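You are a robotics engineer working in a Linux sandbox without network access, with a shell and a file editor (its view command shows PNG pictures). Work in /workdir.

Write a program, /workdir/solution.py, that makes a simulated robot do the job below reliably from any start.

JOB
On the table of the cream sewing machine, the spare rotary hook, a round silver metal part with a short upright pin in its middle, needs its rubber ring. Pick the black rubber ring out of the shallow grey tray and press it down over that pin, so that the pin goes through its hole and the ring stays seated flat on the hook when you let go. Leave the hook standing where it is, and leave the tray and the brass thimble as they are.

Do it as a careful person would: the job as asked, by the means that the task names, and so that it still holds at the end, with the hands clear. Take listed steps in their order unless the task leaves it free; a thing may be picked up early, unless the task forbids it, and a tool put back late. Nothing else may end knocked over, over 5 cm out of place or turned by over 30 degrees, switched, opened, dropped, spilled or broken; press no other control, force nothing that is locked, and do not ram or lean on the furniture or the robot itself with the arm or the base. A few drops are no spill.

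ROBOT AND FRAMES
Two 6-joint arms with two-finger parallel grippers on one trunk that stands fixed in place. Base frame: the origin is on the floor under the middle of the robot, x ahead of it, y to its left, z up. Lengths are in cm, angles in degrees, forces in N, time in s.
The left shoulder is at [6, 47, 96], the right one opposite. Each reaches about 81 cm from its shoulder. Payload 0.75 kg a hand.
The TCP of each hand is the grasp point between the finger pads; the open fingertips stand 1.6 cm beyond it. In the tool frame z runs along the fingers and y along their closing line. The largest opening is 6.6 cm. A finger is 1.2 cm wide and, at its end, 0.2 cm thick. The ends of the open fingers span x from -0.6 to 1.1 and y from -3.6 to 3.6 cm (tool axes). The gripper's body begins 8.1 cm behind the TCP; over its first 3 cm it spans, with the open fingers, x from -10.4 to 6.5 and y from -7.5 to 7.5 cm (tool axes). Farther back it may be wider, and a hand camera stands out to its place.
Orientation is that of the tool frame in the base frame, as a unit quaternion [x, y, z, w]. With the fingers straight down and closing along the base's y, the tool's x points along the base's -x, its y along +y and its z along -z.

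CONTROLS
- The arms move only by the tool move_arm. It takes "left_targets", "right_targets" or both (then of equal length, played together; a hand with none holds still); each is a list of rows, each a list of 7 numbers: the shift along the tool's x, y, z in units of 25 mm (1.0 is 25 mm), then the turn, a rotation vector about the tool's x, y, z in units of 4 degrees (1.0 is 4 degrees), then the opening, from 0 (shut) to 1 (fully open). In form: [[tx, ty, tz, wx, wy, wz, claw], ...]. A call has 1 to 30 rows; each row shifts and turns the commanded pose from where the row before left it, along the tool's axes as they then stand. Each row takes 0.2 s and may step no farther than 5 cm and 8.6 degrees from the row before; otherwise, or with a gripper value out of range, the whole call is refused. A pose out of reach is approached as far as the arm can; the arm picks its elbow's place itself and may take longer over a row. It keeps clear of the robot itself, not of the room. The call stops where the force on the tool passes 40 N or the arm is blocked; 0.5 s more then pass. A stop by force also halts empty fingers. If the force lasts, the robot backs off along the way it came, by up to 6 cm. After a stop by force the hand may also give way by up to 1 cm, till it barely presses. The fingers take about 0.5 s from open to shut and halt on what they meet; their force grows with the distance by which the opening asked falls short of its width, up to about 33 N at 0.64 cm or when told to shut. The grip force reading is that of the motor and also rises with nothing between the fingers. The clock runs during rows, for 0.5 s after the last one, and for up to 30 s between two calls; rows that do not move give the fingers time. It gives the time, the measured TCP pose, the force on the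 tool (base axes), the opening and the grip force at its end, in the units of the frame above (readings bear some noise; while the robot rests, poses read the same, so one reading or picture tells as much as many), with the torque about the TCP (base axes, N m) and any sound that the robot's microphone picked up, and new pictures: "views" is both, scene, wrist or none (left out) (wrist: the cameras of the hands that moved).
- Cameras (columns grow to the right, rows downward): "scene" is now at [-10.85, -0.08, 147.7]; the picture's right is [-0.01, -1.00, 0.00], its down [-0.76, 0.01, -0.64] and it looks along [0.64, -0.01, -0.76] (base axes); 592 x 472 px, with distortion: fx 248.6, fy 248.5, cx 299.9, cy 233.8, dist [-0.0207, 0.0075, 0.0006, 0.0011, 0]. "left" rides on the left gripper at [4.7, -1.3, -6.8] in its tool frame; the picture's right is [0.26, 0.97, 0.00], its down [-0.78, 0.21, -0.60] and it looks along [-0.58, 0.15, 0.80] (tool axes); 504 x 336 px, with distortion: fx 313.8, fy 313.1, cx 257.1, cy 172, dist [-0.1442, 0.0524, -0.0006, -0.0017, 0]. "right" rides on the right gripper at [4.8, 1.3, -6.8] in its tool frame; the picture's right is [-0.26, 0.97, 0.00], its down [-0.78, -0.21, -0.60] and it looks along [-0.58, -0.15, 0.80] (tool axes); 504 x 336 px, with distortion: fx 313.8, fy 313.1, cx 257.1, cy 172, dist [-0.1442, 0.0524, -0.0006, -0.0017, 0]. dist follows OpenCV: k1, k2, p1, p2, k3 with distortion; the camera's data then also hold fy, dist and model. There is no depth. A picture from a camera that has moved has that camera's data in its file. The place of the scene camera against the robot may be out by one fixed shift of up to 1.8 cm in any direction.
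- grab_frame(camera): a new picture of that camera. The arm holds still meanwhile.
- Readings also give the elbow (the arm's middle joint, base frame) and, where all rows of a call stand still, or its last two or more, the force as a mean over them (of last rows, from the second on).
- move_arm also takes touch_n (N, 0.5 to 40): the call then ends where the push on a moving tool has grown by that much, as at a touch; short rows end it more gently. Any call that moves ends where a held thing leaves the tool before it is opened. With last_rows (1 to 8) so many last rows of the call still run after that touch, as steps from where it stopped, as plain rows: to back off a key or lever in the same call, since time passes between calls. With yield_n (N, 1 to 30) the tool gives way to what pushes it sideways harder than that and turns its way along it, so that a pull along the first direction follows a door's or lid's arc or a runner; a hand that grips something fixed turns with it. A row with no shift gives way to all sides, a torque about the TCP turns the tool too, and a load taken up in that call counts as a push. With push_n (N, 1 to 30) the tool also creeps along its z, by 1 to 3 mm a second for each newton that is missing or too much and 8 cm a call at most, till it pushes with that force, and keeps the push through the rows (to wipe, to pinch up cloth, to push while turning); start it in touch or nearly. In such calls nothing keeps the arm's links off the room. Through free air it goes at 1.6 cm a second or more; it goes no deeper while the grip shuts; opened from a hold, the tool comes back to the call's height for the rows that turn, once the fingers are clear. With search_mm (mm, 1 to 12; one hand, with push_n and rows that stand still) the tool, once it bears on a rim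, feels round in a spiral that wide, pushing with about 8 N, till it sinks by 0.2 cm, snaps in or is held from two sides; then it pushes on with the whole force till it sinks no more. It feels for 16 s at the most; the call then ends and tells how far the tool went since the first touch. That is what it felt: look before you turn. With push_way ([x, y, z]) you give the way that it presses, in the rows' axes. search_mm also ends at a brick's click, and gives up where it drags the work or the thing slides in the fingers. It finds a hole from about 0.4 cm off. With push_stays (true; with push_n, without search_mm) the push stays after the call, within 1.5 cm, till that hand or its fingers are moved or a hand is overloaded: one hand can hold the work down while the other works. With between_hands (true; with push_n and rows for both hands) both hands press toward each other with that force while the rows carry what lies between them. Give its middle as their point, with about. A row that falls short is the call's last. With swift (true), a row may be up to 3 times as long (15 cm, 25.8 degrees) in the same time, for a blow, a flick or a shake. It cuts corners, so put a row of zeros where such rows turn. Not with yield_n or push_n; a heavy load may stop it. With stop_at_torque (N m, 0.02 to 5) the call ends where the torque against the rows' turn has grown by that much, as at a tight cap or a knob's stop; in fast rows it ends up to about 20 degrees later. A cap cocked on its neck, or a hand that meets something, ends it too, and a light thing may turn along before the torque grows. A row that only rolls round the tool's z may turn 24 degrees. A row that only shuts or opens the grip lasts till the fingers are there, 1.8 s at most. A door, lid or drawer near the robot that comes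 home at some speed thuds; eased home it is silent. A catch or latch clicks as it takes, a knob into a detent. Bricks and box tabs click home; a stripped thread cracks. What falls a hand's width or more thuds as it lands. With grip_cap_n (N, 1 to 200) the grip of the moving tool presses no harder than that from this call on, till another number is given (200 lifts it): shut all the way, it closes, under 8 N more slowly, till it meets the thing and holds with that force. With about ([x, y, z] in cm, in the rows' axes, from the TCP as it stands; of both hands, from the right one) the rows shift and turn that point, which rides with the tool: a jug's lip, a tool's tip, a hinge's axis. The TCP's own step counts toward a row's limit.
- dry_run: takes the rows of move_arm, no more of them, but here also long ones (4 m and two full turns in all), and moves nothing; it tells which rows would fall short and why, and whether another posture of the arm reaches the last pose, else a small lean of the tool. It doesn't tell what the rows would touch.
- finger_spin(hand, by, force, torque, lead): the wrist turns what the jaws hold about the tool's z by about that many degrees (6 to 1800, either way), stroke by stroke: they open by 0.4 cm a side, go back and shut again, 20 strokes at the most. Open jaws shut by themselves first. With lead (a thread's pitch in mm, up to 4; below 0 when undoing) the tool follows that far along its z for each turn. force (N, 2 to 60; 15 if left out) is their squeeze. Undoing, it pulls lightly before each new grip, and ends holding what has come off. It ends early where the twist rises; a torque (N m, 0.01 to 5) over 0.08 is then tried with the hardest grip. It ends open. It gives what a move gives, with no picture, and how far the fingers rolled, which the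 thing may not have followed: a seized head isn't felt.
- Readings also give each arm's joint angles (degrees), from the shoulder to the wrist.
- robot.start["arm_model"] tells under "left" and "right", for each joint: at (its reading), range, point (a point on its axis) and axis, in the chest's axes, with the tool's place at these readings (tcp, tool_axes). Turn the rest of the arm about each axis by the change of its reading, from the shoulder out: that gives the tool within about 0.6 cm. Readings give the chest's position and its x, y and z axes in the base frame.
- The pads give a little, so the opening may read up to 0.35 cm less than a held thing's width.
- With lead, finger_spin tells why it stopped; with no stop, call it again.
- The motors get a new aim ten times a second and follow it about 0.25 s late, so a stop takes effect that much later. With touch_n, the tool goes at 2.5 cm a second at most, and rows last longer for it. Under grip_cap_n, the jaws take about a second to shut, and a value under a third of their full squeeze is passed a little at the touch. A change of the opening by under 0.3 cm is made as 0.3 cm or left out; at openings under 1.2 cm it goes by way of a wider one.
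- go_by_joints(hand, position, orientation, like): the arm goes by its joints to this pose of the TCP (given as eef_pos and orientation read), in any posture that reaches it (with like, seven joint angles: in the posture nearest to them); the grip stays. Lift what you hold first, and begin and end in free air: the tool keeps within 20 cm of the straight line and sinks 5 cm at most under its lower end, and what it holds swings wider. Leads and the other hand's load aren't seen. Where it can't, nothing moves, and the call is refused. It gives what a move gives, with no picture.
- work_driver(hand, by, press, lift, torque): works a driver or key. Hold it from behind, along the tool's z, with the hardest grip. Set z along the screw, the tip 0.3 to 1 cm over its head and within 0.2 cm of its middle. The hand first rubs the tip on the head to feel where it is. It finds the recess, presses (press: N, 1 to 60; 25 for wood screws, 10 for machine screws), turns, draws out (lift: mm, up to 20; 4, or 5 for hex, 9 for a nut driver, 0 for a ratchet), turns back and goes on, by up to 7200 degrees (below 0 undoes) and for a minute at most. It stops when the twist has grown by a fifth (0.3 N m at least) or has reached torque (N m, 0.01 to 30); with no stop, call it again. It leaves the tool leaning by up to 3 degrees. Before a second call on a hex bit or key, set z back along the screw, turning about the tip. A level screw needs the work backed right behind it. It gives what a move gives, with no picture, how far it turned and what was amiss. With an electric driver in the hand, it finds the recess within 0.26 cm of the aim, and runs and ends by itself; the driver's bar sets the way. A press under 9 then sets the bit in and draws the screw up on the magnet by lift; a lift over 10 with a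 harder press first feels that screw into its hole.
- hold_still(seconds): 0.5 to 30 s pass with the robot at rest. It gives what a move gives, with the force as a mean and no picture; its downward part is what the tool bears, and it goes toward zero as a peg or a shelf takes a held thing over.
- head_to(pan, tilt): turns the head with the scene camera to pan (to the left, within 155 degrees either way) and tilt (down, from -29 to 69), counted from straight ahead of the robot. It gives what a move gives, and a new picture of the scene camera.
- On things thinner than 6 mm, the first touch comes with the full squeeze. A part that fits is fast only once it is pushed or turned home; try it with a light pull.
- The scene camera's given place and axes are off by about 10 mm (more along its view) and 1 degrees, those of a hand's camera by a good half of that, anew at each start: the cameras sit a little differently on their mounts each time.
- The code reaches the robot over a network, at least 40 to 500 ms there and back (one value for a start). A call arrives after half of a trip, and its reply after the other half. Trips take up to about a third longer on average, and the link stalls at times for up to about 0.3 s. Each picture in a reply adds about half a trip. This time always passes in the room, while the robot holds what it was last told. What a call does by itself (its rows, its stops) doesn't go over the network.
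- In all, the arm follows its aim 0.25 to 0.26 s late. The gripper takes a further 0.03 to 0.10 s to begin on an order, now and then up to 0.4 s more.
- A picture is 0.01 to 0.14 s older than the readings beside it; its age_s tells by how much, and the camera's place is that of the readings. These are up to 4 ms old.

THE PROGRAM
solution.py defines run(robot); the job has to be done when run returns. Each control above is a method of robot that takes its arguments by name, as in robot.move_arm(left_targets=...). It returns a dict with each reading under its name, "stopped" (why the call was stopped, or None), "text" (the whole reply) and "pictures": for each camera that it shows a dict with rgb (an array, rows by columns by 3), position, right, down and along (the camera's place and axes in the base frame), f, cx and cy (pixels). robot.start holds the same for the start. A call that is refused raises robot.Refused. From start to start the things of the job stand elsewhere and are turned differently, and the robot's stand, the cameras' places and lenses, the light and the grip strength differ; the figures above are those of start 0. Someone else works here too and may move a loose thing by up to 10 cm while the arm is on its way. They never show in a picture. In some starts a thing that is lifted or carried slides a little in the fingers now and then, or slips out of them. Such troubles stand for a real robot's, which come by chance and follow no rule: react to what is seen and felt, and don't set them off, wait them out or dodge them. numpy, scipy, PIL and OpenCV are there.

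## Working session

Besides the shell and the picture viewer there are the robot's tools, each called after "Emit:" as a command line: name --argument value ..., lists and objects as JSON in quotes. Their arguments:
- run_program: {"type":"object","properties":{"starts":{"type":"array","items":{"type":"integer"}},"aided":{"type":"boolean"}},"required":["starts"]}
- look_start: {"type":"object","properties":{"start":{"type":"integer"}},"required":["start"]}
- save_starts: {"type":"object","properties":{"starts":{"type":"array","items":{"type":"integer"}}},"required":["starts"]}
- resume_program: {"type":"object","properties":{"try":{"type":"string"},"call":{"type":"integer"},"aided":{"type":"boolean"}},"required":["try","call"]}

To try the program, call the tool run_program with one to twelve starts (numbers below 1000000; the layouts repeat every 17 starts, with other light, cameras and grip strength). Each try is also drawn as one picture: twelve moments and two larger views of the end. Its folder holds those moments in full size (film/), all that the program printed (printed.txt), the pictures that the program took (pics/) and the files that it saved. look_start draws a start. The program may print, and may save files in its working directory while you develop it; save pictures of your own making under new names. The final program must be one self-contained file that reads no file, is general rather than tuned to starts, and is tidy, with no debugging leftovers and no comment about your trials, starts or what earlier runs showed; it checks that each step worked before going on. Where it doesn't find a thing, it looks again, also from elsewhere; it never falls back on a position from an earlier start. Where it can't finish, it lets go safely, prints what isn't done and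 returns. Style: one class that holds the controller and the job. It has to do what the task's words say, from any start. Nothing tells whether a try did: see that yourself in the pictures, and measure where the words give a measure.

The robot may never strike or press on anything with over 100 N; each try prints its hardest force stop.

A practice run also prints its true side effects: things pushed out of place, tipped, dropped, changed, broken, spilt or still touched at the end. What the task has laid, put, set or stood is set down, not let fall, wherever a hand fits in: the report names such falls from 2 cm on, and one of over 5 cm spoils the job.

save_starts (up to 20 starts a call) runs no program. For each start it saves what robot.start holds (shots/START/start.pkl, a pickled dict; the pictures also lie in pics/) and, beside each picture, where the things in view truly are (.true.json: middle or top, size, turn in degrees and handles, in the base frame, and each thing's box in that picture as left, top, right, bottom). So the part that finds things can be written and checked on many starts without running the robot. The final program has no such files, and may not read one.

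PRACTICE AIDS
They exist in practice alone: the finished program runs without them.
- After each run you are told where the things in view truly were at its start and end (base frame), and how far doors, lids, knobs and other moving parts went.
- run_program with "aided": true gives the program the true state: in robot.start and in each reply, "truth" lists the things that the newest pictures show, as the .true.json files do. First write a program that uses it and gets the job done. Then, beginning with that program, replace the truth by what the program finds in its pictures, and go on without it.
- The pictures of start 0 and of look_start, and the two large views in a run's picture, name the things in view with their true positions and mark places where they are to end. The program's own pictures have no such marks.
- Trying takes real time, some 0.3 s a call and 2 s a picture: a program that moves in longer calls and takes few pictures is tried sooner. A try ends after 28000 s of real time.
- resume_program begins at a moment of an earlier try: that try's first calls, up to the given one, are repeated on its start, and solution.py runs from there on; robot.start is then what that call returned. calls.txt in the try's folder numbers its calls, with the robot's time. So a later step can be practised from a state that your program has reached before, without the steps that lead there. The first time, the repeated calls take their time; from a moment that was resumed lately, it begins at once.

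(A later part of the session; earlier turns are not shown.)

```bash
cd /workdir && sed -n 460,920p dev/core.py
```

```text
    def shoulder_way(self):
        """How the hand shifts and turns for each radian of the joint that lowers the arm."""
        return self.jacobian(self.hand, self.joints(self.hand))[:, 1]

    # Motion

    def send(self, hand, poses, **options):
        """Commands TCP poses one after the other. Tells whether the robot ran them to the end."""
        rows, at = [], self.command[hand]
        for pose in poses:
            way = twist(at, pose)
            count = steps_for(way, 4.8, 8.2)
            for step in [way / count] * count:
                rows.append([*(step[:3] @ at[1] / 2.5), *(np.degrees(step[3:] @ at[1]) / 4),
                             self.opening[hand] / FULL_OPENING])
                at = moved(at, step)
        for first in range(0, len(rows), 30):
            targets = {hand + "_targets": np.array(rows[first:first + 30]).tolist()}
            try:
                self.state = self.robot.move_arm(**targets, **options)
                stopped = self.state["stopped"]
            except self.robot.Refused:
                stopped = True
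            if stopped:
                self.command[hand] = self.tcp(hand)
                return False
        self.command[hand] = at
        return True

    def lag(self, hand):
        """How far each joint trails its command."""
        way, joints = twist(self.tcp(hand), self.command[hand]), self.joints(hand)
        rough = np.linalg.solve(self.jacobian(hand, joints), way)
        return np.linalg.solve(self.jacobian(hand, joints + rough / 2), way)

    def move(self, hand, position, axes, step=2.5, within=0.5, tries=3, may_touch=False):
        """Takes the fingertips straight to a pose, leading each joint by the play it has shown."""
        axes = axes @ self.skew[hand][1].T
        goal = position - axes @ FINGERTIPS, axes
        low, high = self.play[hand]
        if stretch(hand, position, axes) > ARM_LENGTH - 1:
            return False
        for _ in range(tries):
            here, joints, lag = self.tcp(hand), self.joints(hand), self.lag(hand)
            way = twist(here, goal)
            shares = np.sin(np.linspace(0, np.pi / 2, int(1.6 * steps_for(way, step, 6)) + 2))
            poses = []
            for before, share in zip(shares, shares[1:]):
                change = np.linalg.solve(self.jacobian(hand, joints), way * (share - before))
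                joints = joints + change
                sag = JOINT_SAG * joints
                lag = np.clip(lag + 30 * change, low + sag, high)
                lead = self.jacobian(hand, joints + lag / 2) @ lag
                poses.append(moved(moved(here, way * share), lead))
            ran = self.send(hand, poses + poses[-1:] * 2)
            error = np.linalg.norm(self.tips(hand)[0] - position)
            if ran and error > 2:
                # The robot fell short and now counts from where it got to.
                self.command[hand] = moved(self.tcp(hand), twist(goal, poses[-1]))
            elif ran and not may_touch:
                found = np.clip(self.lag(hand), JOINT_PLAY[0] + sag - 0.025, JOINT_PLAY[1] + 0.025)
                rising, falling = lag >= high, lag <= low + sag
                np.copyto(low, np.minimum(found - sag, high - 0.002), where=falling)
                np.copyto(high, np.maximum(found, low + 0.002), where=rising)
            if error < within or self.dropped():
                break
        return error < within

    def swing(self, drop):
        """Lowers the hand by the shoulder alone, the surest way: the other joints stay put."""
        hand, play = self.hand, self.play[self.hand]
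        here, joints, lag = self.tcp(hand), self.joints(hand), self.lag(hand)
        aim = lag + np.clip(play.mean(0) - lag, -0.005, 0.005)
        aim[1] = max(play[1, 1], lag[1]) - drop / self.shoulder_way()[2]
        poses = [moved(here, self.jacobian(hand, joints + lead / 2) @ lead)
                 for lead in np.linspace(lag, aim, 7)[1:]]
        self.send(hand, poses + poses[-1:] * 2)

    def set_jaws(self, opening):
        self.opening[self.hand] = opening
        self.send(self.hand, [self.command[self.hand]] * 4, grip_cap_n=GRIP_FORCE)

    def rise(self, hand, height):
        for _ in range(3):
            position, axes = self.tips(hand)
            if position[2] < height - 0.35 and not self.dropped():
                self.move(hand, np.r_[position[:2], height], axes, step=1.2, tries=1)

    def go_to_station(self, hand, station):
        degrees, radius, height = station
        heading = -SIDE[hand] * np.radians(degrees)
        self.rise(hand, ROUGH_HEIGHT["hook"] + 6)
        self.opening[hand] = FULL_OPENING
        position = np.r_[SHOULDER[hand][:2], height] + radius * ahead(heading)
        self.move(hand, position, attitude(heading, np.radians(-5)), step=4, within=2)

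    def heading(self, point):
        way = point - SHOULDER[self.hand]
        return np.arctan2(way[1], way[0])

    def above(self, point, height, swivel=0.0, slope=None):
        """The fingertips' pose so high over a point, drawn back enough to keep it in view."""
        heading = self.heading(point) + swivel
        slope = np.tan(self.lean + np.radians(10)) if slope is None else slope
        return point + height * (UP - slope * ahead(heading)), attitude(heading, self.lean)

    # Seeing

    def given_mount(self, hand):
        """Score and pose of the hand's camera relative to the fingertips, as the robot gives it."""
        picture, (position, axes) = self.robot.start["pictures"][hand], self.tips(hand)
        camera_axes = np.array([picture["right"], picture["down"], picture["along"]]).T
        return 0.0, (picture["position"] - position) @ axes, axes.T @ camera_axes

    def look(self, hand):
        """Takes a picture. The clearest sight of the fingertips yet tells where the camera sits."""
        picture, opening = self.robot.grab_frame(camera=hand)["pictures"][hand], self.width(hand)
        known, eye, camera_axes = self.mount[hand]
        if opening > FULL_OPENING - 0.2:
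            view = make_view(picture, eye, camera_axes)
            score, (offset, _) = fit(view, lambda _: finger_edges(opening), (np.zeros(3), LEVEL),
                                     [(4, 18, 0), (2.4, 4, 0), (1.6, 1, 0)])
            if score > max(known, SEEN_SCORE):
                eye = eye - offset
                self.mount[hand] = score, eye, camera_axes
        position, axes = self.tips(hand)
        view = make_view(picture, position + axes @ eye, axes @ camera_axes)
        hide_behind_fingers(view, (position, axes), opening)
        return view

    def measure(self, part, view=None, within=np.inf, least=SEEN_SCORE):
        """Measures a part near where it should be, and forgets it if it does not show there."""
        view = view or self.look(self.hand)
        expected = self.seen.pop(part)
        for other, pose in self.seen.items():
            view = behind(view, other, pose)
        found = sightings(view, part, expected)
        if part == "ring" and self.held is None and all(score < LEAD_SCORE for score, _ in found):
            found = sightings(view, part, expected, leaning=True)
        for score, pose in found:
            if score > least and np.linalg.norm(pose[0] - expected[0]) < within:
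                self.seen[part] = pose
                return True
        return False

    def level_by(self, part):
        """A part that lies flat shows how far the hand truly tilts against its reading."""
        count = self.skew[self.hand][0]
        (place, part_axes), (position, axes) = self.seen[part], self.tips(self.hand)
        if tilt(part_axes) < (6 if count else 14):
            fix = turn(np.cross(part_axes[:, 2], UP) / min(count + 1, 3))
            self.skew[self.hand] = count + 1, self.tcp(self.hand)[1].T @ fix @ axes
            self.seen[part] = position + fix @ (place - position), fix @ part_axes

    def best_lead(self, part, leads):
        """Merit and place of a part's best lead; one that came to nothing before counts less."""
        failed = self.false_leads[part]
        ranked = [(score - 0.2 * sum(apart(place, other) < SAME_PLACE for other in failed), place)
                  for score, place in leads[part] if score > SEEN_SCORE]
        return max(ranked, key=lambda lead: lead[0], default=(0, None))

    def survey(self):
        """Looks over the table, from more stations if need be, for a lead on each missing part."""
        leads = {part: [] for part in PROFILE if part not in self.seen}
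        if leads and self.hand:
            self.go_to_station(self.hand, PARKED)
            self.hand = None
        for hand, station in STATIONS:
            if all(self.best_lead(part, leads)[0] > LEAD_SCORE for part in leads):
                break
            self.go_to_station(hand, station)
            add_leads(self.look(hand), leads)
        for part in leads:
            _, place = self.best_lead(part, leads)
            if place is not None:
                self.seen[part] = place, LEVEL
        return len(self.seen) == len(PROFILE)

    def look_down_at(self, part, height, slope=None):
        """Measures a part from so high above; if it does not show, looks again from one side."""
        expected = self.seen.pop(part)
        for swivel in (0, SIDE[self.hand] * np.pi / 4):
            if self.move(self.hand, *self.above(expected[0], height, swivel, slope), within=1):
                self.seen[part] = expected
                if self.measure(part):
                    return True
        return False

    def inspect(self, part):
        """Confirms and measures a part from ever closer."""
        lead = self.seen[part][0]
        self.rise(self.hand, lead[2] + 5)
        self.opening[self.hand] = FULL_OPENING
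        for height, slope in ((12, 1), (7, None), (4, None)):
            if not self.look_down_at(part, height, slope):
                self.false_leads[part].append(lead)
                return False
            if slope is None:
                self.level_by(part)
        self.set_lean()
        return True

    # The job

    def lean_for(self, hand):
        """How far the fingers must lean ahead to reach every place without stretching the arm."""
        places = [place for place, _ in self.seen.values()] + [self.rest]
        farthest = max(apart(place, SHOULDER[hand]) for place in places if place is not None)
        return np.arcsin(np.clip((farthest - WRIST_REACH) / HAND_LENGTH, -1, 1))

    def set_lean(self):
        self.lean = np.clip(self.lean_for(self.hand), 0, MAX_LEAN)

    def choose_hand(self):
        if self.hand is None or self.lean_for(self.hand) > MAX_LEAN:
            self.hand, other = sorted(SIDE, key=self.lean_for)
            self.go_to_station(other, PARKED)
        self.set_lean()

    def grip_width(self):
        return RING_WALL if self.pinch else RING_WIDTH

    def holding(self):
        return self.held is not None and self.width(self.hand) > 0.55 * self.grip_width()

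    def dropped(self):
        return self.held is not None and not self.holding()

    def grip_pose(self, height, swivel, pinch):
        """A leaning fingertip stands on its rear corner, so the ring has to sit nearer to that."""
        centre, share = self.seen["ring"][0], np.sin(self.lean)
        offset = [0.6 * share, pinch * RING_MEAN_RADIUS, 0.49 * share + FLOOR_GAP]
        spot = centre - RING_HALF_HEIGHT * UP + turn(UP * (self.heading(centre) + swivel)) @ offset
        return self.above(spot, height, swivel)

    def choose_grip(self):
        """The swivel and pinch with which the fingers find room and meet the ring level."""
        view, (centre, ring_axes) = self.look(self.hand), self.seen["ring"]

        def drawback(grip):
            (swivel, pinch), (position, axes) = grip, self.grip_pose(0, *grip)
            crowding = sum(clutter(view, centre, self.heading(centre) + swivel + side * np.pi / 2)
                           for side in ([pinch] if pinch else [-1, 1]))
            slant = axes[:, 1] @ ring_axes[:, 2]
            too_far = stretch(self.hand, position, axes) > ARM_LENGTH - 2
            failures = sum(np.allclose(grip, tried, atol=0.25) for tried in self.tried_grips)
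            effort = 0.2 * abs(swivel) + 0.12 * abs(pinch)
            return crowding + 10 * slant ** 2 + too_far + 0.3 * failures + effort

        # Only a ring that has gone astray is pinched, to be put back where there is room.
        astray = self.rest is not None and all(apart(centre, place) > RING_MEAN_RADIUS
                                               for place in (self.rest, self.seen["hook"][0]))
        pinches = (0, -1, 1) if astray else (0,)
        return min(itertools.product(np.radians(range(-90, 91, 10)), pinches), key=drawback)

    def straddle(self):
        """Comes down with a finger on either side of the ring or its wall, looking at each step."""
        grip = self.choose_grip()
        self.tried_grips.append(grip)
        self.pinch = grip[1]
        self.opening[self.hand] = PINCH_OPENING if self.pinch else NARROW_OPENING
        for height, step, aside, above in DESCENT:
            for _ in range(3):
                pose = self.grip_pose(height, *grip)
                self.move(self.hand, *pose, step, tries=1, may_touch=not height)
                if not self.measure("ring", within=max(height, 1.5)):
                    return False
                if height > 1:
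                    self.level_by("ring")
                miss = self.tips(self.hand)[0] - self.grip_pose(height, *grip)[0]
                if np.linalg.norm(miss[:2]) < aside and miss[2] < above:
                    break
            else:
                # A ring that leans on something can be caught higher up.
                return tilt(self.seen["ring"][1]) > 10 and np.linalg.norm(miss) < 1.2
        return True

    def grip(self):
        """Closes the fingers, and lets go again unless their opening fits the ring."""
        self.set_jaws(0)
        if not -0.33 < self.width(self.hand) - self.grip_width() < 0.2:
            self.let_go()
            return False
        if self.rest is None:
            self.rest, self.stand = self.seen["ring"][0], self.seen["hook"][0]
        self.tried_grips.clear()
        self.note_hold()
        return True

    def note_hold(self):
        (position, axes), ring = self.tips(self.hand), self.seen["ring"]
        self.held = (ring[0] - position) @ axes, axes.T @ ring[1]

    def bring(self, place, **options):
        """Takes the held ring's centre to a place, and tells whether it is still held."""
        if self.holding():
            axes = attitude(self.heading(place), self.lean)
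            self.move(self.hand, place - axes @ self.held[0], axes, **options)
        return self.holding()

    def over_hook(self, height, beyond=-INWARD_AIM):
        face = self.seen["hook"][0]
        return face + height * UP + beyond * ahead(self.heading(face))

    def gap(self):
        """How far the ring still is above its seat."""
        return self.seen["ring"][0][2] - self.seen["hook"][0][2] - RING_HALF_HEIGHT

    def askew(self):
        return tilt(self.seen["ring"][1]) > MAX_RING_TILT

    def check_hold(self, view=None):
        """Tells whether the ring shows clearly, and about level, where the fingers hold it."""
        position, axes = self.tips(self.hand)
        self.seen["ring"] = reckoned = position + axes @ self.held[0], axes @ self.held[1]
        if not (self.holding() and self.measure("ring", view, within=1, least=HELD_SCORE)):
            self.seen["ring"] = reckoned
            return False
        self.note_hold()
        return not self.askew()

    def carry(self, place, **options):
        """Brings the ring to a place over the hook and measures both from there."""
        if not self.bring(place, **options):
            return False
        view = self.look(self.hand)
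        return self.check_hold(view) and self.measure("hook", view)

    def approach(self):
        """Carries the ring low over the table to where it does not hide the hook."""
        self.rise(self.hand, self.over_hook(OVER_PIN + 0.8)[2])
        height, angle = OVER_PIN + 1.1, self.lean + SIGHT_ANGLE
        beyond = (2.3 - height * np.sin(angle)) / np.cos(angle)
        return self.carry(self.over_hook(height, beyond), step=1.5)

    def course(self, gap):
        """The place, so far above the seat, on the shoulder's swing onto the pin."""
        way = self.shoulder_way()[:3]
        return self.over_hook(RING_HALF_HEIGHT + ENTRY_GAP) + (gap - ENTRY_GAP) * way / way[2]

    def off_course(self):
        return apart(self.seen["ring"][0], self.course(self.gap()))

    def enter(self):
        """Swings the ring down until the pin is through it. Stops if it strays or tips."""
        for gap in (ENTRY_GAP, THREADED_GAP - 0.15, THREADED_GAP - 0.25):
            self.swing(self.gap() - gap)
            if not self.check_hold():
                return False
            if self.gap() < THREADED_GAP or self.off_course() > 0.25:
                break
        return self.gap() < THREADED_GAP

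    def sink(self):
        """Slides the ring down the pin, which may hide much of it."""
        for enough in (0.4, 0.6):
            if self.bring(self.over_hook(RING_HALF_HEIGHT), step=0.3, tries=1, may_touch=True):
                self.check_hold()
                if self.gap() < enough:
                    return True
        return False

    def thread(self):
        """Lines the ring up with the pin and lowers it to its seat; if it strays, begins again."""
        for tolerance in np.linspace(0.12, 0.24, 12):
            gap = PIN_HEIGHT + np.clip(self.gap() - PIN_HEIGHT, 0.35, 0.6)
            if not self.carry(self.course(gap), step=0.5, tries=1):
                return False
            if self.off_course() < tolerance and self.enter() and self.sink():
                return True
        return False

    def press(self):
        """Presses by commanding the soft shoulder joint below the seat, then takes the load off."""
        way = self.shoulder_way()
        push, relief = -PRESS_DEPTH - max(self.gap(), 0), PRESS_DEPTH + 0.7
        for lift, shares in ((push, (0.3, 0.7, 1, 1, 1)), (relief, (0.5, 1))):
            start = self.command[self.hand]
            self.send(self.hand, [moved(start, share * lift * way / way[2]) for share in shares])

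    def let_go(self):
        """Opens only a little, since fingertips that touch something drag it along."""
        self.set_jaws(PINCH_OPENING if self.pinch else RING_WIDTH + 0.7)
        self.held = None
        self.rise(self.hand, self.tips(self.hand)[0][2] + 2.5)

    def put_back(self):
        """Sets a ring that is still held down where it lay, or notes where it fell, and lets go."""
        if self.holding():
            self.rise(self.hand, self.rest[2] + CARRY_HEIGHT)
            self.bring(self.rest + CARRY_HEIGHT * UP, step=1.5)
            self.bring(self.rest + 0.3 * UP, step=0.5, tries=1, may_touch=True)
            self.seen["ring"] = self.rest, LEVEL
        if self.dropped():
            self.seen["ring"] = np.r_[self.tips(self.hand)[0][:2], self.rest[2]], LEVEL
        if self.held is not None:
            self.let_go()

    def on_seat(self):
        """Whether the ring was last seen flat, round the pin, at the height of the hook's face."""
        (centre, axes), face = self.seen["ring"], self.seen["hook"][0]
        return apart(centre, face) < 1.5 and abs(self.gap()) < 0.75 and tilt(axes) < 8

    def check_seat(self):
        for height in (3, 5):
            self.seen["ring"] = self.over_hook(RING_HALF_HEIGHT), LEVEL
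            if self.look_down_at("ring", height) and self.on_seat():
                return True
        return False

    def attempt(self):
        """Goes through the job once. Gives None when it is done, else what went wrong."""
        hook_measured_by = self.hand if "hook" in self.seen else None
        if not self.survey():
            missing = " and the ".join(part for part in PROFILE if part not in self.seen)
            return f"the {missing} could not be found"
        self.choose_hand()
        for part in ("ring",) if self.hand == hook_measured_by else ("hook", "ring"):
            if not self.inspect(part):
                return f"the {part} could not be made out from close by"
        if not (self.straddle() and self.grip()):
            return "the ring could not be gripped"
        if self.pinch or self.askew():
            return "the ring could not be gripped squarely"
        if not self.on_seat() and not (self.approach() and self.thread()):
            return "the ring could not be brought over the pin"
        self.press()
        self.let_go()
        return None if self.check_seat() else "the ring is not seen to lie flat on the hook"

    def run(self, attempts=8):
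        for _ in range(attempts):
            trouble = self.attempt()
            self.put_back()
            if trouble is None:
                break
        if self.hand:
            self.go_to_station(self.hand, PARKED)
        print(f"Not done: {trouble}." if trouble else "The ring is seated on the hook.")
        if not trouble and apart(self.seen["hook"][0], self.stand) > 3:
            print("The hook no longer stands where it stood.")


def run(robot):
    RingFitter(robot).run()
```

```bash
cd /workdir && ls . dev && cat dev/build.sh && cat dev/ed.py && sed -n 1,460p dev/core.py
```

```text
.:
dev
pics
runs
shots
solution.py
start0
summ.py

dev:
aid1.py
aid2.py
allfit.py
base.py
build.sh
cl.py
core.py
core_v014.py
core_v017.py
core_v019.py
core_v020.py
core_v021.py
core_v022.py
core_v023.py
core_v024.py
crop.py
crops.py
data.py
desc.py
e1.py
e10.py
e11.py
e12.py
e13.py
e14.py
e15.py
e2.py
e3.py
e4.py
e5.py
e6.py
e7.py
e8.py
e9.py
ed.py
exp_nudge.py
exp_swing.py
geo.py
inject.py
inject_cycle.py
inject_move.py
lagfit.py
lagstat.py
m204.png
m_025_start216.png
m_025_start302.png
m_025_start303.png
m_025_start306.png
ma.png
mb.png
mont.py
offl.py
probe.py
refit.py
rows.pkl
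seat_scores.py
sheet.py
show.py
snap.py
stat2.py
stat_thread.py
steep.py
t1.py
t10.py
t11.py
t12.py
t13.py
t14.py
t15.py
t16.py
t2.py
t3.py
t4.py
t5.py
t6.py
t7.py
t8.py
t9.py
tr.sh
tr2.sh
vis.py
wrap.py
#!/bin/sh
cd /workdir/dev; if [ "$1" = final ]; then cp core.py ../solution.py; else cat core.py wrap.py $@ > ../solution.py; fi; python -m py_compile ../solution.py; rm -rf ../__pycache__
class Ed:
    def __init__(s,f): s.f=f; s.s=open(f).read()
    def __enter__(s): return s
    def __exit__(s,t,*a):
        if t is None: open(s.f,'w').write(s.s)
    def rep(s,a,b):
        assert s.s.count(a)==1,(s.s.count(a),a); s.s=s.s.replace(a,b)
    def block(s,a,b,new):
        i=s.s.index(a); j=s.s.index(b,i); s.s=s.s[:i]+new+s.s[j:]
"""Takes the rubber ring out of the tray and presses it down over the pin of the rotary hook.

The hand cameras measure ring, hook and fingertips by fitting edge models of them to the
pictures, so every fine move is made relative to the fingertips as they are seen.
Lengths are in cm; a pose is a pair of position and axes.
"""
import itertools

import cv2
import numpy as np
from scipy.spatial.transform import Rotation

UP = np.array([0.0, 0.0, 1.0])
LEVEL = np.eye(3)

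SIDE = {"left": 1, "right": -1}
SHOULDER = {hand: np.array([6.0, 47.0 * side, 96.0]) for hand, side in SIDE.items()}
ARM_LENGTH = 60.6
WRIST_REACH = 55.5
HAND_LENGTH = 21.6
MAX_LEAN = np.radians(32)
FULL_REACH = ARM_LENGTH + HAND_LENGTH * np.sin(MAX_LEAN)
SIGHT_ANGLE = np.radians(29)  # between the fingers and the camera's line to their tips
FINGERTIPS = np.array([0.5, 0.0, 1.6])
FULL_OPENING = 6.6
NARROW_OPENING = 4.2
PINCH_OPENING = 2.1
FLOOR_GAP = 0.03
GRIP_FORCE = 14
CARRY_HEIGHT = 3.4
PRESS_DEPTH = 0.75
INWARD_AIM = 0.04  # the arm gives way outward when the ring brushes the pin

# The stops on the way down to the ring: height, step, and the miss allowed sideways and upward.
DESCENT = ((4.0, 2.5, 1.0, 1.0), (2.0, 1.2, 1.0, 1.0), (0.8, 0.5, 0.45, 0.5), (0, 0.3, 0.33, 0.12))

# How far a joint trails its command when it runs down and up. Lifting the shoulder takes more
# the farther the arm is out.
JOINT_PLAY = np.radians([[-0.2, -0.85, -0.5, -0.3, -0.25, -0.25], [0.2, 0.45, 0.4, 0.3, 0.2, 0.25]])
JOINT_SAG = np.array([0, -0.025, 0, 0, 0, 0])

# Where a hand waits or surveys the table from: inward turn about the shoulder, radius, height.
PARKED = (34, 27, 98)
STATIONS = [(hand, station) for station in ((42, 34, 96), (60, 34, 96), (24, 32, 98), (50, 25, 94))
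            for hand in SIDE]

# Profiles of the two round parts, as (radius, height, weight of that edge in a fit).
# The ring's origin is its centre, the hook's the middle of the face that the pin stands on.
PROFILE = {
    "ring": np.array([(1.37, -0.3, 0), (1.5, 0, 1), (1.37, 0.3, 1), (1.06, 0.3, 1), (0.93, 0, 1),
                      (1.06, -0.3, 0)]),
    "hook": np.array([(0, -1.6, 0), (1.6, -1.6, 0), (1.7, -0.48, 0.5), (1.47, 0, 1), (0.65, 0, 1),
                      (0.65, 1.01, 0.5), (0.55, 1.2, 1), (0, 1.2, 0)]),
}
RING_WIDTH = 3.0
RING_WALL = 0.75
RING_MEAN_RADIUS = 1.215
RING_HALF_HEIGHT = 0.3
MAX_RING_TILT = 18
PIN_RADIUS = 0.65
PIN_HEIGHT = 1.2
OVER_PIN = PIN_HEIGHT + RING_HALF_HEIGHT
ENTRY_GAP = 0.95  # so far above its seat the ring begins to surround the pin
THREADED_GAP = 0.7
ROUGH_HEIGHT = {"ring": 73.6, "hook": 74.6}  # only sets the size at which a search begins
LEAD_SCORE = 0.62
HELD_SCORE = 0.5
SEEN_SCORE = 0.42
SAME_PLACE = 4  # how far two distant sightings of one thing may differ


# Geometry

def unit(vector):
    return vector / np.linalg.norm(vector, axis=-1, keepdims=True)


def turn(rotvec):
    return Rotation.from_rotvec(rotvec).as_matrix()


def twist(start, end):
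    """Shift and rotation vector from one pose to another."""
    return np.r_[end[0] - start[0], Rotation.from_matrix(end[1] @ start[1].T).as_rotvec()]


def moved(pose, change):
    return pose[0] + change[:3], turn(change[3:]) @ pose[1]


def steps_for(change, length, degrees):
    """How many steps of at most that size a change of pose takes."""
    shift, angle = np.linalg.norm(change[:3]), np.degrees(np.linalg.norm(change[3:]))
    return int(max(shift / length, angle / degrees)) + 1


def attitude(heading, lean):
    """Tool axes with a level closing line and the fingers pointing down, leaning ahead."""
    return turn(UP * heading) @ np.diag([-1.0, 1.0, -1.0]) @ turn([0, -lean, 0])


def ahead(heading):
    return np.array([np.cos(heading), np.sin(heading), 0.0])


def circle(radius):
    return radius * np.array([ahead(angle) for angle in np.linspace(0, 2 * np.pi, 60)])


def grid(values, dimensions):
    return np.array(list(itertools.product(values, repeat=dimensions)))


def apart(a, b):
    """Horizontal distance."""
    return np.linalg.norm((a - b)[:2])


def tilt(axes):
    return np.degrees(np.arccos(np.clip(axes[2, 2], -1, 1)))


def stretch(hand, position, axes):
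    """Distance from shoulder to wrist with the fingertips at that pose."""
    return np.linalg.norm(position - HAND_LENGTH * axes[:, 2] - SHOULDER[hand])


# Pictures

def make_view(picture, position, axes):
    """A picture with its camera pose and, per pixel, how far the camera can see."""
    grey = np.sqrt(picture["rgb"].astype(np.float32).mean(2) + 8)
    return dict(picture, position=position, axes=axes, grey=grey, slopes={},
                bright=np.percentile(grey, 90), free=np.full_like(grey, 1e3))


def project(view, points):
    local = (points - view["position"]) @ view["axes"]
    depth = np.maximum(local[..., 2], 1.0)
    x, y = local[..., 0] / depth, local[..., 1] / depth
    k1, k2, p1, p2, k3 = view["dist"]
    r2 = np.minimum(x * x + y * y, 4.0)
    gain = 1 + r2 * (k1 + r2 * (k2 + r2 * k3))
    u = x * gain + 2 * p1 * x * y + p2 * (r2 + 2 * x * x)
    v = y * gain + 2 * p2 * x * y + p1 * (r2 + 2 * y * y)
    return np.stack([view["f"] * u + view["cx"], view["fy"] * v + view["cy"]], -1)


def sight(view, pixel):
    matrix = np.array([[view["f"], 0, view["cx"]], [0, view["fy"], view["cy"]], [0, 0, 1]])
    plain = cv2.undistortPoints(np.array([[pixel]], float), matrix, np.array(view["dist"], float))
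    return view["axes"] @ unit(np.append(plain, 1))


def sample(field, pixels, how=cv2.INTER_LINEAR):
    return cv2.remap(field, np.float32(pixels).reshape(-1, pixels.shape[-2], 2), None, how)


def slopes(view, blur):
    """Brightness gradients in units of the picture's grain, with soft shadows damped."""
    if blur not in view["slopes"]:
        grey = cv2.GaussianBlur(view["grey"], (0, 0), blur)
        slope = np.dstack([cv2.Sobel(grey, -1, 1, 0), cv2.Sobel(grey, -1, 0, 1)]) / 8
        slope -= 0.8 * cv2.GaussianBlur(slope, (0, 0), 3 * blur)
        view["slopes"][blur] = slope / (np.median(np.linalg.norm(slope, axis=2)) + 0.01 / blur)
    return view["slopes"][blur]


# Edge models: rows of point, tangent, way to the lighter side (zero: either side) and weight

def finger_corners(side, opening, back):
    """The four corners of a finger's cross-section so far back from its tip."""
    at_tip = np.array([(-0.49, 0, 0), (0.49, 0, 0), (0.49, 0.19, 0), (-0.49, 0.19, 0)])
    taper = np.array([(-0.353, 0.097, -1), (0.3, 0.097, -1), (0.205, 0.432, -1), (-0.2, 0.432, -1)])
    return (at_tip + back * taper + [0, opening / 2, 0]) * [1, side, 1]


def finger_edges(opening):
    rows = []
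    for side in (-1, 1):
        tip, shaft = finger_corners(side, opening, 0), finger_corners(side, opening, 2)
        for start, end, lighter in ((tip[0], shaft[0], (-1, -side, 0)),
                                    (tip[0], tip[1], (0, -side, 1)),
                                    (tip[2], shaft[2], (1, side, 0))):
            rows += [np.r_[point, unit(end - start), lighter, 1]
                     for point in np.linspace(start, end, 16)[1:-1]]
    return np.array(rows)


def in_solid(profile, points):
    radius, height = np.hypot(points[..., 0], points[..., 1]), points[..., 2]
    inside = np.zeros(radius.shape, bool)
    for (r0, z0), (r1, z1) in zip(profile, np.roll(profile, -1, 0)):
        if z0 != z1:
            wall = r0 + (height - z0) * (r1 - r0) / (z1 - z0)
            inside ^= ((z0 > height) != (z1 > height)) & (radius < wall)
    return inside


def part_edges(part, eye, density=32):
    """The edges of a part that show from the eye, all in the part's own frame."""
    profile = PROFILE[part][:, :2]
    walls = np.roll(profile, -1, 0) - profile
    bearing, span = np.arctan2(eye[1], eye[0]), np.hypot(*eye[:2])
    rows = []
    for k, (radius, height, weight) in enumerate(PROFILE[part]):
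        if not weight:
            continue
        angles = bearing + np.linspace(0, 2 * np.pi, int(density * max(radius, 1)), endpoint=False)
        outward = np.c_[np.cos(angles), np.sin(angles), 0 * angles]
        points = radius * outward + height * UP
        normals = np.array([unit(dz * outward - dr * UP) for dr, dz in walls[[k - 1, k]]])
        facing = ((eye - points) * normals).sum(2) > 0
        weights, lighter = weight * facing.any(0), 0 * points
        if part == "ring":
            # Darker than what lies behind it, lightest on top; its underside is lost in shadow.
            contour, crest = facing[0] != facing[1], unit(normals.sum(0))
            lighter = np.where(contour[:, None], crest, outward * (RING_MEAN_RADIUS - radius))
            lit = contour & (((eye - points) * crest).sum(1) < 0.6 * span)
            weights = weights * (np.where(contour, 1, 0.7) if height > 0 else lit)
        rows.append(np.c_[points, np.cross(UP, outward), lighter, weights][weights > 0])
        if walls[k, 0] == 0:
            for side in (-1, 1):
                flank = radius * ahead(bearing + side * np.arccos(min(1, radius / span)))
                rows += [np.r_[flank + (height + share * walls[k, 1]) * UP, UP, 0, 0, 0, weight]
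                         for share in np.linspace(0.1, 0.9, density // 4)]
    edges = np.vstack(rows)
    rays = edges[:, None, :3] + unit(eye - edges[:, None, :3]) * np.linspace(0.03, 3, 40)[:, None]
    return edges[~in_solid(profile, rays).any(1)]


def outline(view, edges, pose):
    """Pixels of the edges, and their normals, polarities and weights."""
    points, tangents, lighter = (edges[:, i:i + 3] @ pose[1].T for i in (0, 3, 6))
    pixels = project(view, pose[0] + points)
    normals = unit((project(view, pose[0] + points + 0.01 * tangents) - pixels)[:, ::-1] * [1, -1])
    signs = np.sign(((project(view, pose[0] + points + 0.01 * lighter) - pixels) * normals).sum(1))
    return [np.float32(values) for values in (pixels, normals, signs, edges[:, 9])]


def hide_behind_fingers(view, tips, opening):
    for side in (-1, 1):
        corners = np.vstack([finger_corners(side, opening, back) for back in (0, 2, 4, 6.5)])
        hull = cv2.convexHull(np.int32(project(view, tips[0] + corners @ tips[1].T)))
        cv2.fillConvexPoly(view["free"], hull, 0)
        cv2.polylines(view["free"], [hull], True, 0, 5)


def behind(view, part, pose):
    """The view with what the ring, or the hook's pin, covers marked as hidden."""
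    if part == "ring":
        size, balls = RING_HALF_HEIGHT, circle(RING_MEAN_RADIUS)
    else:
        size, balls = PIN_RADIUS, [share * PIN_HEIGHT * UP for share in (0.6, 0.8, 1)]
    cover = view["free"].copy()
    for ball in pose[0] + balls @ pose[1].T:
        distance = np.linalg.norm(ball - view["position"])
        centre = np.int32(project(view, ball)).tolist()
        cv2.circle(cover, centre, int(size * view["f"] / distance) + 4, distance - 0.8, -1)
    return dict(view, free=np.minimum(view["free"], cover))


# Fitting

def across_and_along(slope, normals, signs):
    across = slope[..., 0] * normals[:, 0] + slope[..., 1] * normals[:, 1]
    along = slope[..., 0] * normals[:, 1] - slope[..., 1] * normals[:, 0]
    return np.where(signs == 0, np.abs(across), across * signs), np.abs(along)


def agreement(slope, normals, signs):
    """Near 1 on an edge that runs as the model's does, near 0 on average elsewhere."""
    across, along = across_and_along(slope, normals, signs)
    return (np.maximum(across, 0) ** 2 - along ** 2) / (across ** 2 + along ** 2 + 2)


def strength(slope, normals, signs):
    across, along = across_and_along(slope, normals, signs)
    return np.log1p(np.maximum(across - along, 0))


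def fit(view, model, pose, stages):
    """Score and refined pose of a model. A stage is a blur and spreads in pixels and degrees."""
    random = np.random.default_rng(0)
    for blur, spread, degrees in stages:
        slope, ray = slopes(view, blur), pose[0] - view["position"]
        edges = model(-ray @ pose[1])
        pixels, normals, signs, weights = outline(view, edges, pose)
        distances = np.linalg.norm(ray + edges[:, :3] @ pose[1].T, axis=1)
        shown = weights * (sample(view["free"], pixels, cv2.INTER_NEAREST)[0] > distances)
        sideways = np.cross(ray, view["axes"][:, 1]) / view["f"]
        moves = np.zeros((5, 6))
        moves[:3, :3] = sideways, np.cross(unit(ray), sideways), ray / np.linalg.norm(pixels.std(0))
        moves[3:, 3:] = pose[1].T[:2] * np.radians(degrees)
        moves[:3] *= [[spread], [spread], [min(spread, 0.08 * np.linalg.norm(pixels.std(0)))]]
        flow = np.array([outline(view, edges, moved(pose, m / 20))[0] - pixels for m in moves]) * 20
        best = np.zeros((1, 5), np.float32)
        for k in range(7):
            trials = np.repeat(best, 600 // len(best) if k else 3000, 0)
            trials += random.standard_normal(trials.shape, np.float32) / 2 ** k
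            trials = np.vstack([best, trials])
            shifted = pixels + np.tensordot(trials, flow, 1)
            merit = strength(sample(slope, shifted), normals, signs) @ shown
            best = trials[np.argsort(-merit, kind="stable")[:20 - 3 * k]]
        pose = moved(pose, best[0] @ moves)
    score = agreement(sample(slope, outline(view, edges, pose)[0]), normals, signs)[0] @ shown
    return score / max(shown.sum(), weights.sum() / 2), pose


def scan(view, part, height, around=None, tile=42):
    """The places at about that height, near a pixel if given, that look most like the part."""
    rows, columns = view["grey"].shape
    hits = []
    for middle in itertools.product(range(tile // 2, columns, tile), range(tile // 2, rows, tile)):
        ray = sight(view, middle)
        distance = (height - view["position"][2]) / min(ray[2], -1e-3)
        if ray[2] > -0.3 or not 5 < distance < 60:
            continue
        if around is not None and np.linalg.norm(around - middle) > 0.25 * view["f"] + tile / 2:
            continue
        stride = 1 if distance > 20 else 2
        centres = grid(range(-tile // 2, tile // 2, stride), 2) + middle
        pose = view["position"] + ray * distance, LEVEL
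        pixels, normals, signs, weights = outline(view, part_edges(part, -ray * distance, 14), pose)
        options = []
        for scale in (0.86, 0.93, 1, 1.07, 1.15):
            trials = np.float32(centres)[:, None] + np.float32((pixels - middle) * scale)
            scores = agreement(sample(slopes(view, 0.8 * stride), trials), normals, signs) @ weights
            place = view["position"] + sight(view, centres[scores.argmax()]) * distance / scale
            options.append((scores.max() / weights.sum(), place))
        hits.append(max(options, key=lambda hit: hit[0]))
    return [place for _, place in sorted(hits, key=lambda hit: -hit[0])[:8]]


def plausible(view, part, pose):
    """Rules out brass, a part seen edge-on, one that leans too much and a ring that is not dark."""
    middle = project(view, pose[0] + grid((-0.6, 0, 0.6), 3))
    red, _, blue = sample(view["rgb"], middle)[0].T + 10.0
    if np.median(red / blue) > 1.6 or unit(view["position"] - pose[0]) @ pose[1][:, 2] < 0.3:
        return False
    if part == "hook":
        return tilt(pose[1]) < 14
    top = project(view, pose[0] + (circle(RING_MEAN_RADIUS) + RING_HALF_HEIGHT * UP) @ pose[1].T)
    return tilt(pose[1]) < 62 and np.median(sample(view["grey"], top)) < 0.84 * view["bright"]


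def seeds(view, part, expected, leaning):
    """Poses from which to begin a fit, each with the coarse stages that it needs."""
    if expected is None:
        return [((place, LEVEL), []) for place in scan(view, part, ROUGH_HEIGHT[part])]
    places = scan(view, part, expected[0][2], project(view, expected[0]))
    poses = [(expected, []), (expected, [(2.4, 8, 2)])] + [((place, LEVEL), []) for place in places]
    if part == "ring":
        hinge = unit(np.cross(expected[0] - view["position"], UP))
        poses += [((expected[0], turn(hinge * np.radians(degrees))), [(1.6, 4, 8)])
                  for degrees in (-30, -15, 0, 15, 30)]
    if leaning:
        poses += [((place, turn(ahead(bearing) * np.radians(38))), [(2.4, 12, 8), (1.6, 4, 6)])
                  for place in [expected[0]] + places[:3]
                  for bearing in np.radians(range(0, 360, 45))]
    return poses


def sightings(view, part, expected=None, leaning=False):
    """Scores and poses of what may be the part, near a pose or anywhere, likeliest first."""
    found = []
    for seed, stages in seeds(view, part, expected, leaning):
        score, (place, axes) = fit(view, lambda eye: part_edges(part, eye), seed,
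                                   stages + [(0.8, 2, 4), (0.8, 0.4, 1)])
        slack = 1 + 0.12 * np.linalg.norm(place - view["position"])
        if expected is None:
            near, askew = abs(place[2] - ROUGH_HEIGHT[part]) < slack, 0
        else:
            near = np.linalg.norm(place - expected[0]) < 1.6 * slack
            askew = min(tilt(axes), tilt(expected[1].T @ axes), 16)
        if near and plausible(view, part, (place, axes)):
            found.append((0.005 * askew - score, score, (place, axes)))
    return [sighting[1:] for sighting in sorted(found, key=lambda sighting: sighting[0])]


def glimpses(view, part):
    """Scores and places of what may be the part, seen from too far to tell its height."""
    eye = view["position"]
    return [(score, eye + (place - eye) * (ROUGH_HEIGHT[part] - eye[2]) / (place - eye)[2])
            for score, (place, _) in sightings(view, part)]


def weight_near(place, leads):
    """The highest score among the leads that point to about that place."""
    return max([0] + [score for score, other in leads if apart(place, other) < SAME_PLACE])


def add_leads(view, leads):
    """Adds what a view shows to each part's leads. Earlier ones at the same place lend support."""
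    found = {part: glimpses(view, part) for part in {"ring", *leads}}
    for part, earlier in list(leads.items()):
        for score, place in found[part]:
            if part == "hook" and weight_near(place, found["ring"]) > 0.5:
                score -= 0.2  # from afar the ring passes for a faint hook
            if min(apart(place, shoulder) for shoulder in SHOULDER.values()) < FULL_REACH:
                support = max(weight_near(place, earlier) - 0.38, 0)
                leads[part] = leads[part] + [(score + support, place)]


def clutter(view, centre, bearing):
    """How strongly edges show where a finger would stand beside the ring."""
    fan = [radius * ahead(bearing + np.radians(degrees))
           for radius in np.linspace(2, 2.9, 10) for degrees in range(-30, 31, 5)]
    slope = sample(slopes(view, 1.6), project(view, centre + fan))
    return np.log(np.maximum(np.linalg.norm(slope, axis=2) / 3, 1)).mean()


class RingFitter:
    """Controls both arms and does the job."""

    def __init__(self, robot):
        self.robot = robot
        self.state = robot.start
        self.command = {hand: self.tcp(hand) for hand in SIDE}
        self.opening = {hand: FULL_OPENING for hand in SIDE}
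        self.play = {hand: JOINT_PLAY.copy() for hand in SIDE}
        self.skew = {hand: (0, LEVEL) for hand in SIDE}  # true against read tool axes, with a count
        self.mount = {hand: self.given_mount(hand) for hand in SIDE}
        self.seen = {}
        self.false_leads = {"ring": [], "hook": []}
        self.hand, self.lean = None, 0.0
        self.held = None  # the ring's pose between the fingertips
        self.rest = None  # where it was first taken from
        self.stand = None  # where the hook stood then
        self.pinch = 0  # 0: gripped across; 1 or -1: by its left or right wall
        self.tried_grips = []

    # Readings

    def tcp(self, hand):
        return (np.array(self.state[hand + "_eef_pos"], float),
                Rotation.from_quat(self.state[hand + "_orientation"]).as_matrix())

    def tips(self, hand):
        position, axes = self.tcp(hand)
        return position + axes @ FINGERTIPS, axes @ self.skew[hand][1]

    def width(self, hand):
        return self.state[hand + "_gripper_width"]

    def joints(self, hand):
        return np.radians(np.delete(self.state[hand + "_joint angles"], 2))

    def jacobian(self, hand, joints):
        model = self.robot.start["arm_model"][hand]
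        axes, points, start = (np.delete(model[key], 2, 0) for key in ("axis", "point", "at"))
        rotation, shift, hinges = np.eye(3), np.zeros(3), []
        for axis, point, angle in zip(axes, points, joints - np.radians(start)):
            hinges.append((rotation @ axis, rotation @ point + shift))
            swing = turn(axis * angle)
            rotation, shift = rotation @ swing, rotation @ (point - swing @ point) + shift
        tcp = rotation @ model["tcp"] + shift
        return np.array([np.r_[np.cross(axis, tcp - point), axis] for axis, point in hinges]).T

    def shoulder_way(self):
```

```bash
cd /workdir && cat dev/wrap.py && cat dev/stat2.py && ls runs | tail -30
```

```text
# ---- development logging ----
import pickle, sys, time
np.set_printoptions(precision=2, suppress=True, linewidth=220)
_sightings = sightings
EXTRA = False; LOG = []; LINES = []
def say(*a): LINES.append(' '.join(str(x) for x in a))
def sightings(view, part, expected=None, **k):
    f = _sightings(view, part, expected, **k)
    LOG[-1]['fits'].append((part, expected, f))
    if f:
        other = [s for s, p in f if np.linalg.norm(project(view, p[0]) - project(view, f[0][1][0])) > 12]
        say(f'     {part} {f[0][0]:.2f} (other {max(other + [0]):.2f})', f[0][1][0], np.degrees(f[0][1][1][:2, 2]).round(1))
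    else: say('    ', part, 'none')
    return f
class Logged(RingFitter):
    T = {}; moves = []; brief = []
    def truth(s):
        for t in s.state.get('truth', []):
            for k in ('tyre', 'hook', 'tray', 'thimble'):
                if k in t['name']: s.T[k] = t
        return f"| ring {s.T['tyre']['centre']} {s.T['tyre']['tilt']} hook {s.T['hook']['centre'][:2]} tray {s.T.get('tray', {}).get('centre', [])[:2]}" if 'tyre' in s.T and 'hook' in s.T else ''
    def send(s, hand, poses, **o):
        q0 = s.joints(hand)
        ok = super().send(hand, poses, **o)
        fr = sys._getframe(1); names = []
        goal = fr.f_locals.get('position') if fr.f_code.co_name == 'move' else None
        s.moves.append((hand, q0, s.joints(hand), s.lag(hand), fr.f_locals.get('lag'), fr.f_locals.get('may_touch', True), ok, s.state[hand + '_contact_force'], s.tcp(hand)))
        while fr.f_code.co_name not in ('attempt', 'run'): names.append(fr.f_code.co_name); fr = fr.f_back
        F = np.array(s.state[hand + '_contact_force'])
        say(s.state['time_s'], hand[0], '.'.join(n for n in names[::-1] if n != 'move'), s.tips(hand)[0], '' if goal is None else f'err {s.tips(hand)[0] - goal}', 'lag', np.degrees(s.lag(hand)).round(1), f'F {np.linalg.norm(F):.0f} {F[2]:.0f} w {s.width(hand)}', s.state['stopped'] or '', s.state.get('sound', ''))
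        if s.state['stopped']: s.brief.append('STOP:' + names[-1] + '.' + names[0 + (len(names) > 2)] + ':' + str(s.state['stopped']).split(': ')[-1][:30])
        if names[-1] in ('press', 'let_go') and EXTRA: k = dict(s.seen); 'ring' in k and s.measure('ring'); s.seen = k
        return ok
    def look(s, hand):
        v = super().look(hand)
        LINES[-1] += s.truth()
        LOG.append(dict(view={k: x for k, x in v.items() if k not in ('grey', 'slopes', 'free')}, tips=s.tips(hand), width=s.width(hand), fits=[], T=dict(s.T), t=s.state['time_s'], tag=sys._getframe(2).f_code.co_name))
        return v
    def measure(s, part, view=None, **k):
        ok = super().measure(part, view, **k)
        LOG[-1]['tag'] = tag = sys._getframe(1 + (sys._getframe(1).f_code.co_name == 'look_down_at')).f_code.co_name
        if tag == 'check_hold': LOG[-1]['step'] = sys._getframe(2).f_code.co_name; LOG[-1]['tag'] = tag = 'carry'; s.brief.append(LOG[-1]['step'][0] + ('%.1f' % s.gap() if ok and LOG[-1]['step'] != 'carry' else '') + ('/T%d' % s.T['tyre']['tilt'] if s.T and s.T['tyre']['tilt'] > 4 else ''))
        if not ok: s.brief.append('LOST:' + tag + ':' + part)
        if ok and tag in ('carry', 'check_seat', 'send') and (part == 'hook' or s.gap() < 1):
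            say('     ring-hook', s.seen['ring'][0] - s.seen['hook'][0], 'true', np.array(s.T['tyre']['centre']) - s.T['hook']['centre'] - .2 * UP if s.T else '')
        if ok and part == 'ring' and tag in ('carry', 'straddle', 'send'):
            p, R = s.tips(s.hand); LINES[-1] += f" in hand {(s.seen['ring'][0] - p) @ R} corner %.2f" % ((p + R[:, 0] * .49)[2] - s.seen['ring'][0][2] + .3)
        return ok
    def choose_grip(s):
        g = super().choose_grip(); say('     grip', np.degrees(g[0]), g[1])
        if any(g): s.brief.append('G%d,%d' % (round(np.degrees(g[0])), g[1]))
        return g
    def attempt(s):
        r = super().attempt(); say('ATTEMPT', r, s.hand, np.degrees(s.lean)); s.brief.append(f'[{str(r).replace("the ", "").replace("could not be", "not")}]'); return r
def run(robot):
    j = Logged(robot)
    try: j.run(4)
    finally:
        pickle.dump((LOG, j.moves), open('log.pkl', 'wb')); open('trace.txt', 'w').write('\n'.join(LINES) + '\n')
        print(j.hand, 'mount %.2f' % j.mount[j.hand or 'left'][0], round(np.degrees(j.lean)), 'Fmax %.0f' % max(np.linalg.norm(m[7]) for m in j.moves), *j.brief)
import pickle, glob, sys, numpy as np
from core import *
np.set_printoptions(precision=2, suppress=True, linewidth=220)
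E=[]; S=[]; M=[]
for d in sorted(sum([glob.glob(f'/workdir/runs/{r}_*') for r in sys.argv[1:]],[])):
    try: LOG,moves=pickle.load(open(d+'/log.pkl','rb'))
    except Exception: continue
    tr=open(d+'/trace.txt').read().split('\n'); tb=1e9
    for i,l in enumerate(tr):
        if l.startswith('CYCLE ('): tb=float(tr[i+1].split()[0]); break
    hook0=None; k=0; hz=None
    for e in LOG:
        if 'tyre' not in e['T']: continue
        ring=np.array(e['T']['tyre']['centre']); hook=np.array(e['T']['hook']['centre'])+.5*UP
        hand='left' if e['tips'][1][1,0]>0 else 'right'
        R=turn(UP*np.arctan2(*(hook-SHOULDER[hand])[1::-1]))
        fr=[f[2][0] for f in e['fits'] if f[0]=='ring' and f[2]]; fh=[f[2][0] for f in e['fits'] if f[0]=='hook' and f[2]]
        if fh and e['tag']=='inspect': hz=fh[0][1][0][2]
        if e.get('step')=='carry':
            hook0=hook; k=0; t0=e['T']['tyre']['tilt']
            if fr and fh: M.append((d[14:],(fr[0][1][0]-fh[0][1][0]-.3*UP-(ring-hook))@R))
        if e.get('step')=='enter' and e['t']<tb:
            E.append([k,*((ring-hook0)@R),e['T']['tyre']['tilt']-t0]); k+=1
        if e['tag']=='straddle' and fr and hz: S.append((fr[-1][0],fr[-1][1][0][2]-hz-.3-(ring-hook)[2],e['T']['tyre']['tilt'],ring[2]))
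if E:
    E=np.array(E)
    for lo,hi in ((1.05,2),(.75,1.05),(.45,.75),(-1,.45)):
        s=E[(E[:,3]>lo)&(E[:,3]<=hi)]; print(lo,hi,len(s),'mean',s[:,1:].mean(0),'std',s[:,1:].std(0))
    print(E[E[:,4]>4])
    for d in sorted({m[0] for m in M}): a=np.array([m[1] for m in M if m[0]==d]); print(d,len(a),a.mean(0),a.std(0))
S=np.array(S); flat=S[(S[:,2]<5)&(S[:,3]<74)]
print('flat',len(flat),np.percentile(flat[:,0],[0,.5,1,2,5,10,50]),'z err',np.percentile(flat[:,1],[0,1,50,99,100]))
for n,s in (('on hook',S[(S[:,2]<5)&(S[:,3]>74.5)]),('tilted',S[(S[:,2]>=5)&(S[:,2]<45)]),('steep',S[S[:,2]>=45])):
    if len(s): print(n,len(s),np.percentile(s[:,0],[0,2,5,10,50,100]))
032_start136005
032_start153006
032_start170007
032_start187010
032_start204012
032_start221013
032_start238016
032_start51000
032_start68001
032_start85002
033_start221013
034_start221013
035_start221013
036_start221013
037_start221013
037_start302
038_start221013
038_start302
039_start1
039_start12
039_start221013
039_start302
039_start47
039_start7
040_start221013
040_start28
040_start302
040_start303
040_start306
040_start64
```

```bash
cd /workdir/dev && python3 stat2.py 020 021 022 023 024 027 028 029 030 039 040 2>&1 | tail -22
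```

```text
0.75 1.05 21 mean [-0.05 -0.01  0.94  1.29] std [0.13 0.1  0.07 2.49]
0.45 0.75 21 mean [-0.22 -0.01  0.57  1.43] std [0.12 0.08 0.07 3.14]
-1 0.45 6 mean [-0.21  0.01  0.38 -0.17] std [0.1  0.04 0.04 0.37]
[[ 2.    0.04 -0.22  0.9   6.  ]
 [ 0.   -0.36 -0.03  0.9  10.  ]
 [ 1.   -0.36 -0.03  0.6  15.  ]]
039_start1 3 [ 0.01 -0.07 -0.03] [0.03 0.04 0.08]
039_start12 2 [-0.08  0.02  0.  ] [0.02 0.02 0.  ]
039_start221013 2 [-0.02  0.01 -0.09] [0.01 0.   0.03]
039_start302 4 [ 0.01  0.04 -0.17] [0.09 0.03 0.09]
039_start47 4 [-0.03 -0.   -0.05] [0.06 0.03 0.07]
039_start7 2 [ 0.05  0.11 -0.13] [0.04 0.05 0.04]
040_start221013 39 [-0.06  0.04 -0.07] [0.06 0.05 0.04]
040_start28 26 [-0.01  0.01 -0.09] [0.05 0.05 0.04]
040_start302 5 [-0.02  0.04 -0.08] [0.09 0.02 0.09]
040_start303 42 [-0.07  0.03 -0.01] [0.06 0.05 0.07]
040_start306 31 [-0.07 -0.01  0.05] [0.07 0.05 0.06]
040_start64 53 [-0.02  0.04 -0.1 ] [0.06 0.05 0.05]
flat 427 [0.24 0.53 0.57 0.58 0.61 0.64 0.79] z err [-0.34 -0.3  -0.03  0.27  0.34]
on hook 222 [0.58 0.62 0.63 0.65 0.72 0.87]
tilted 51 [0.49 0.52 0.54 0.58 0.86 0.91]
steep 83 [0.36 0.39 0.43 0.46 0.69 0.96]
```

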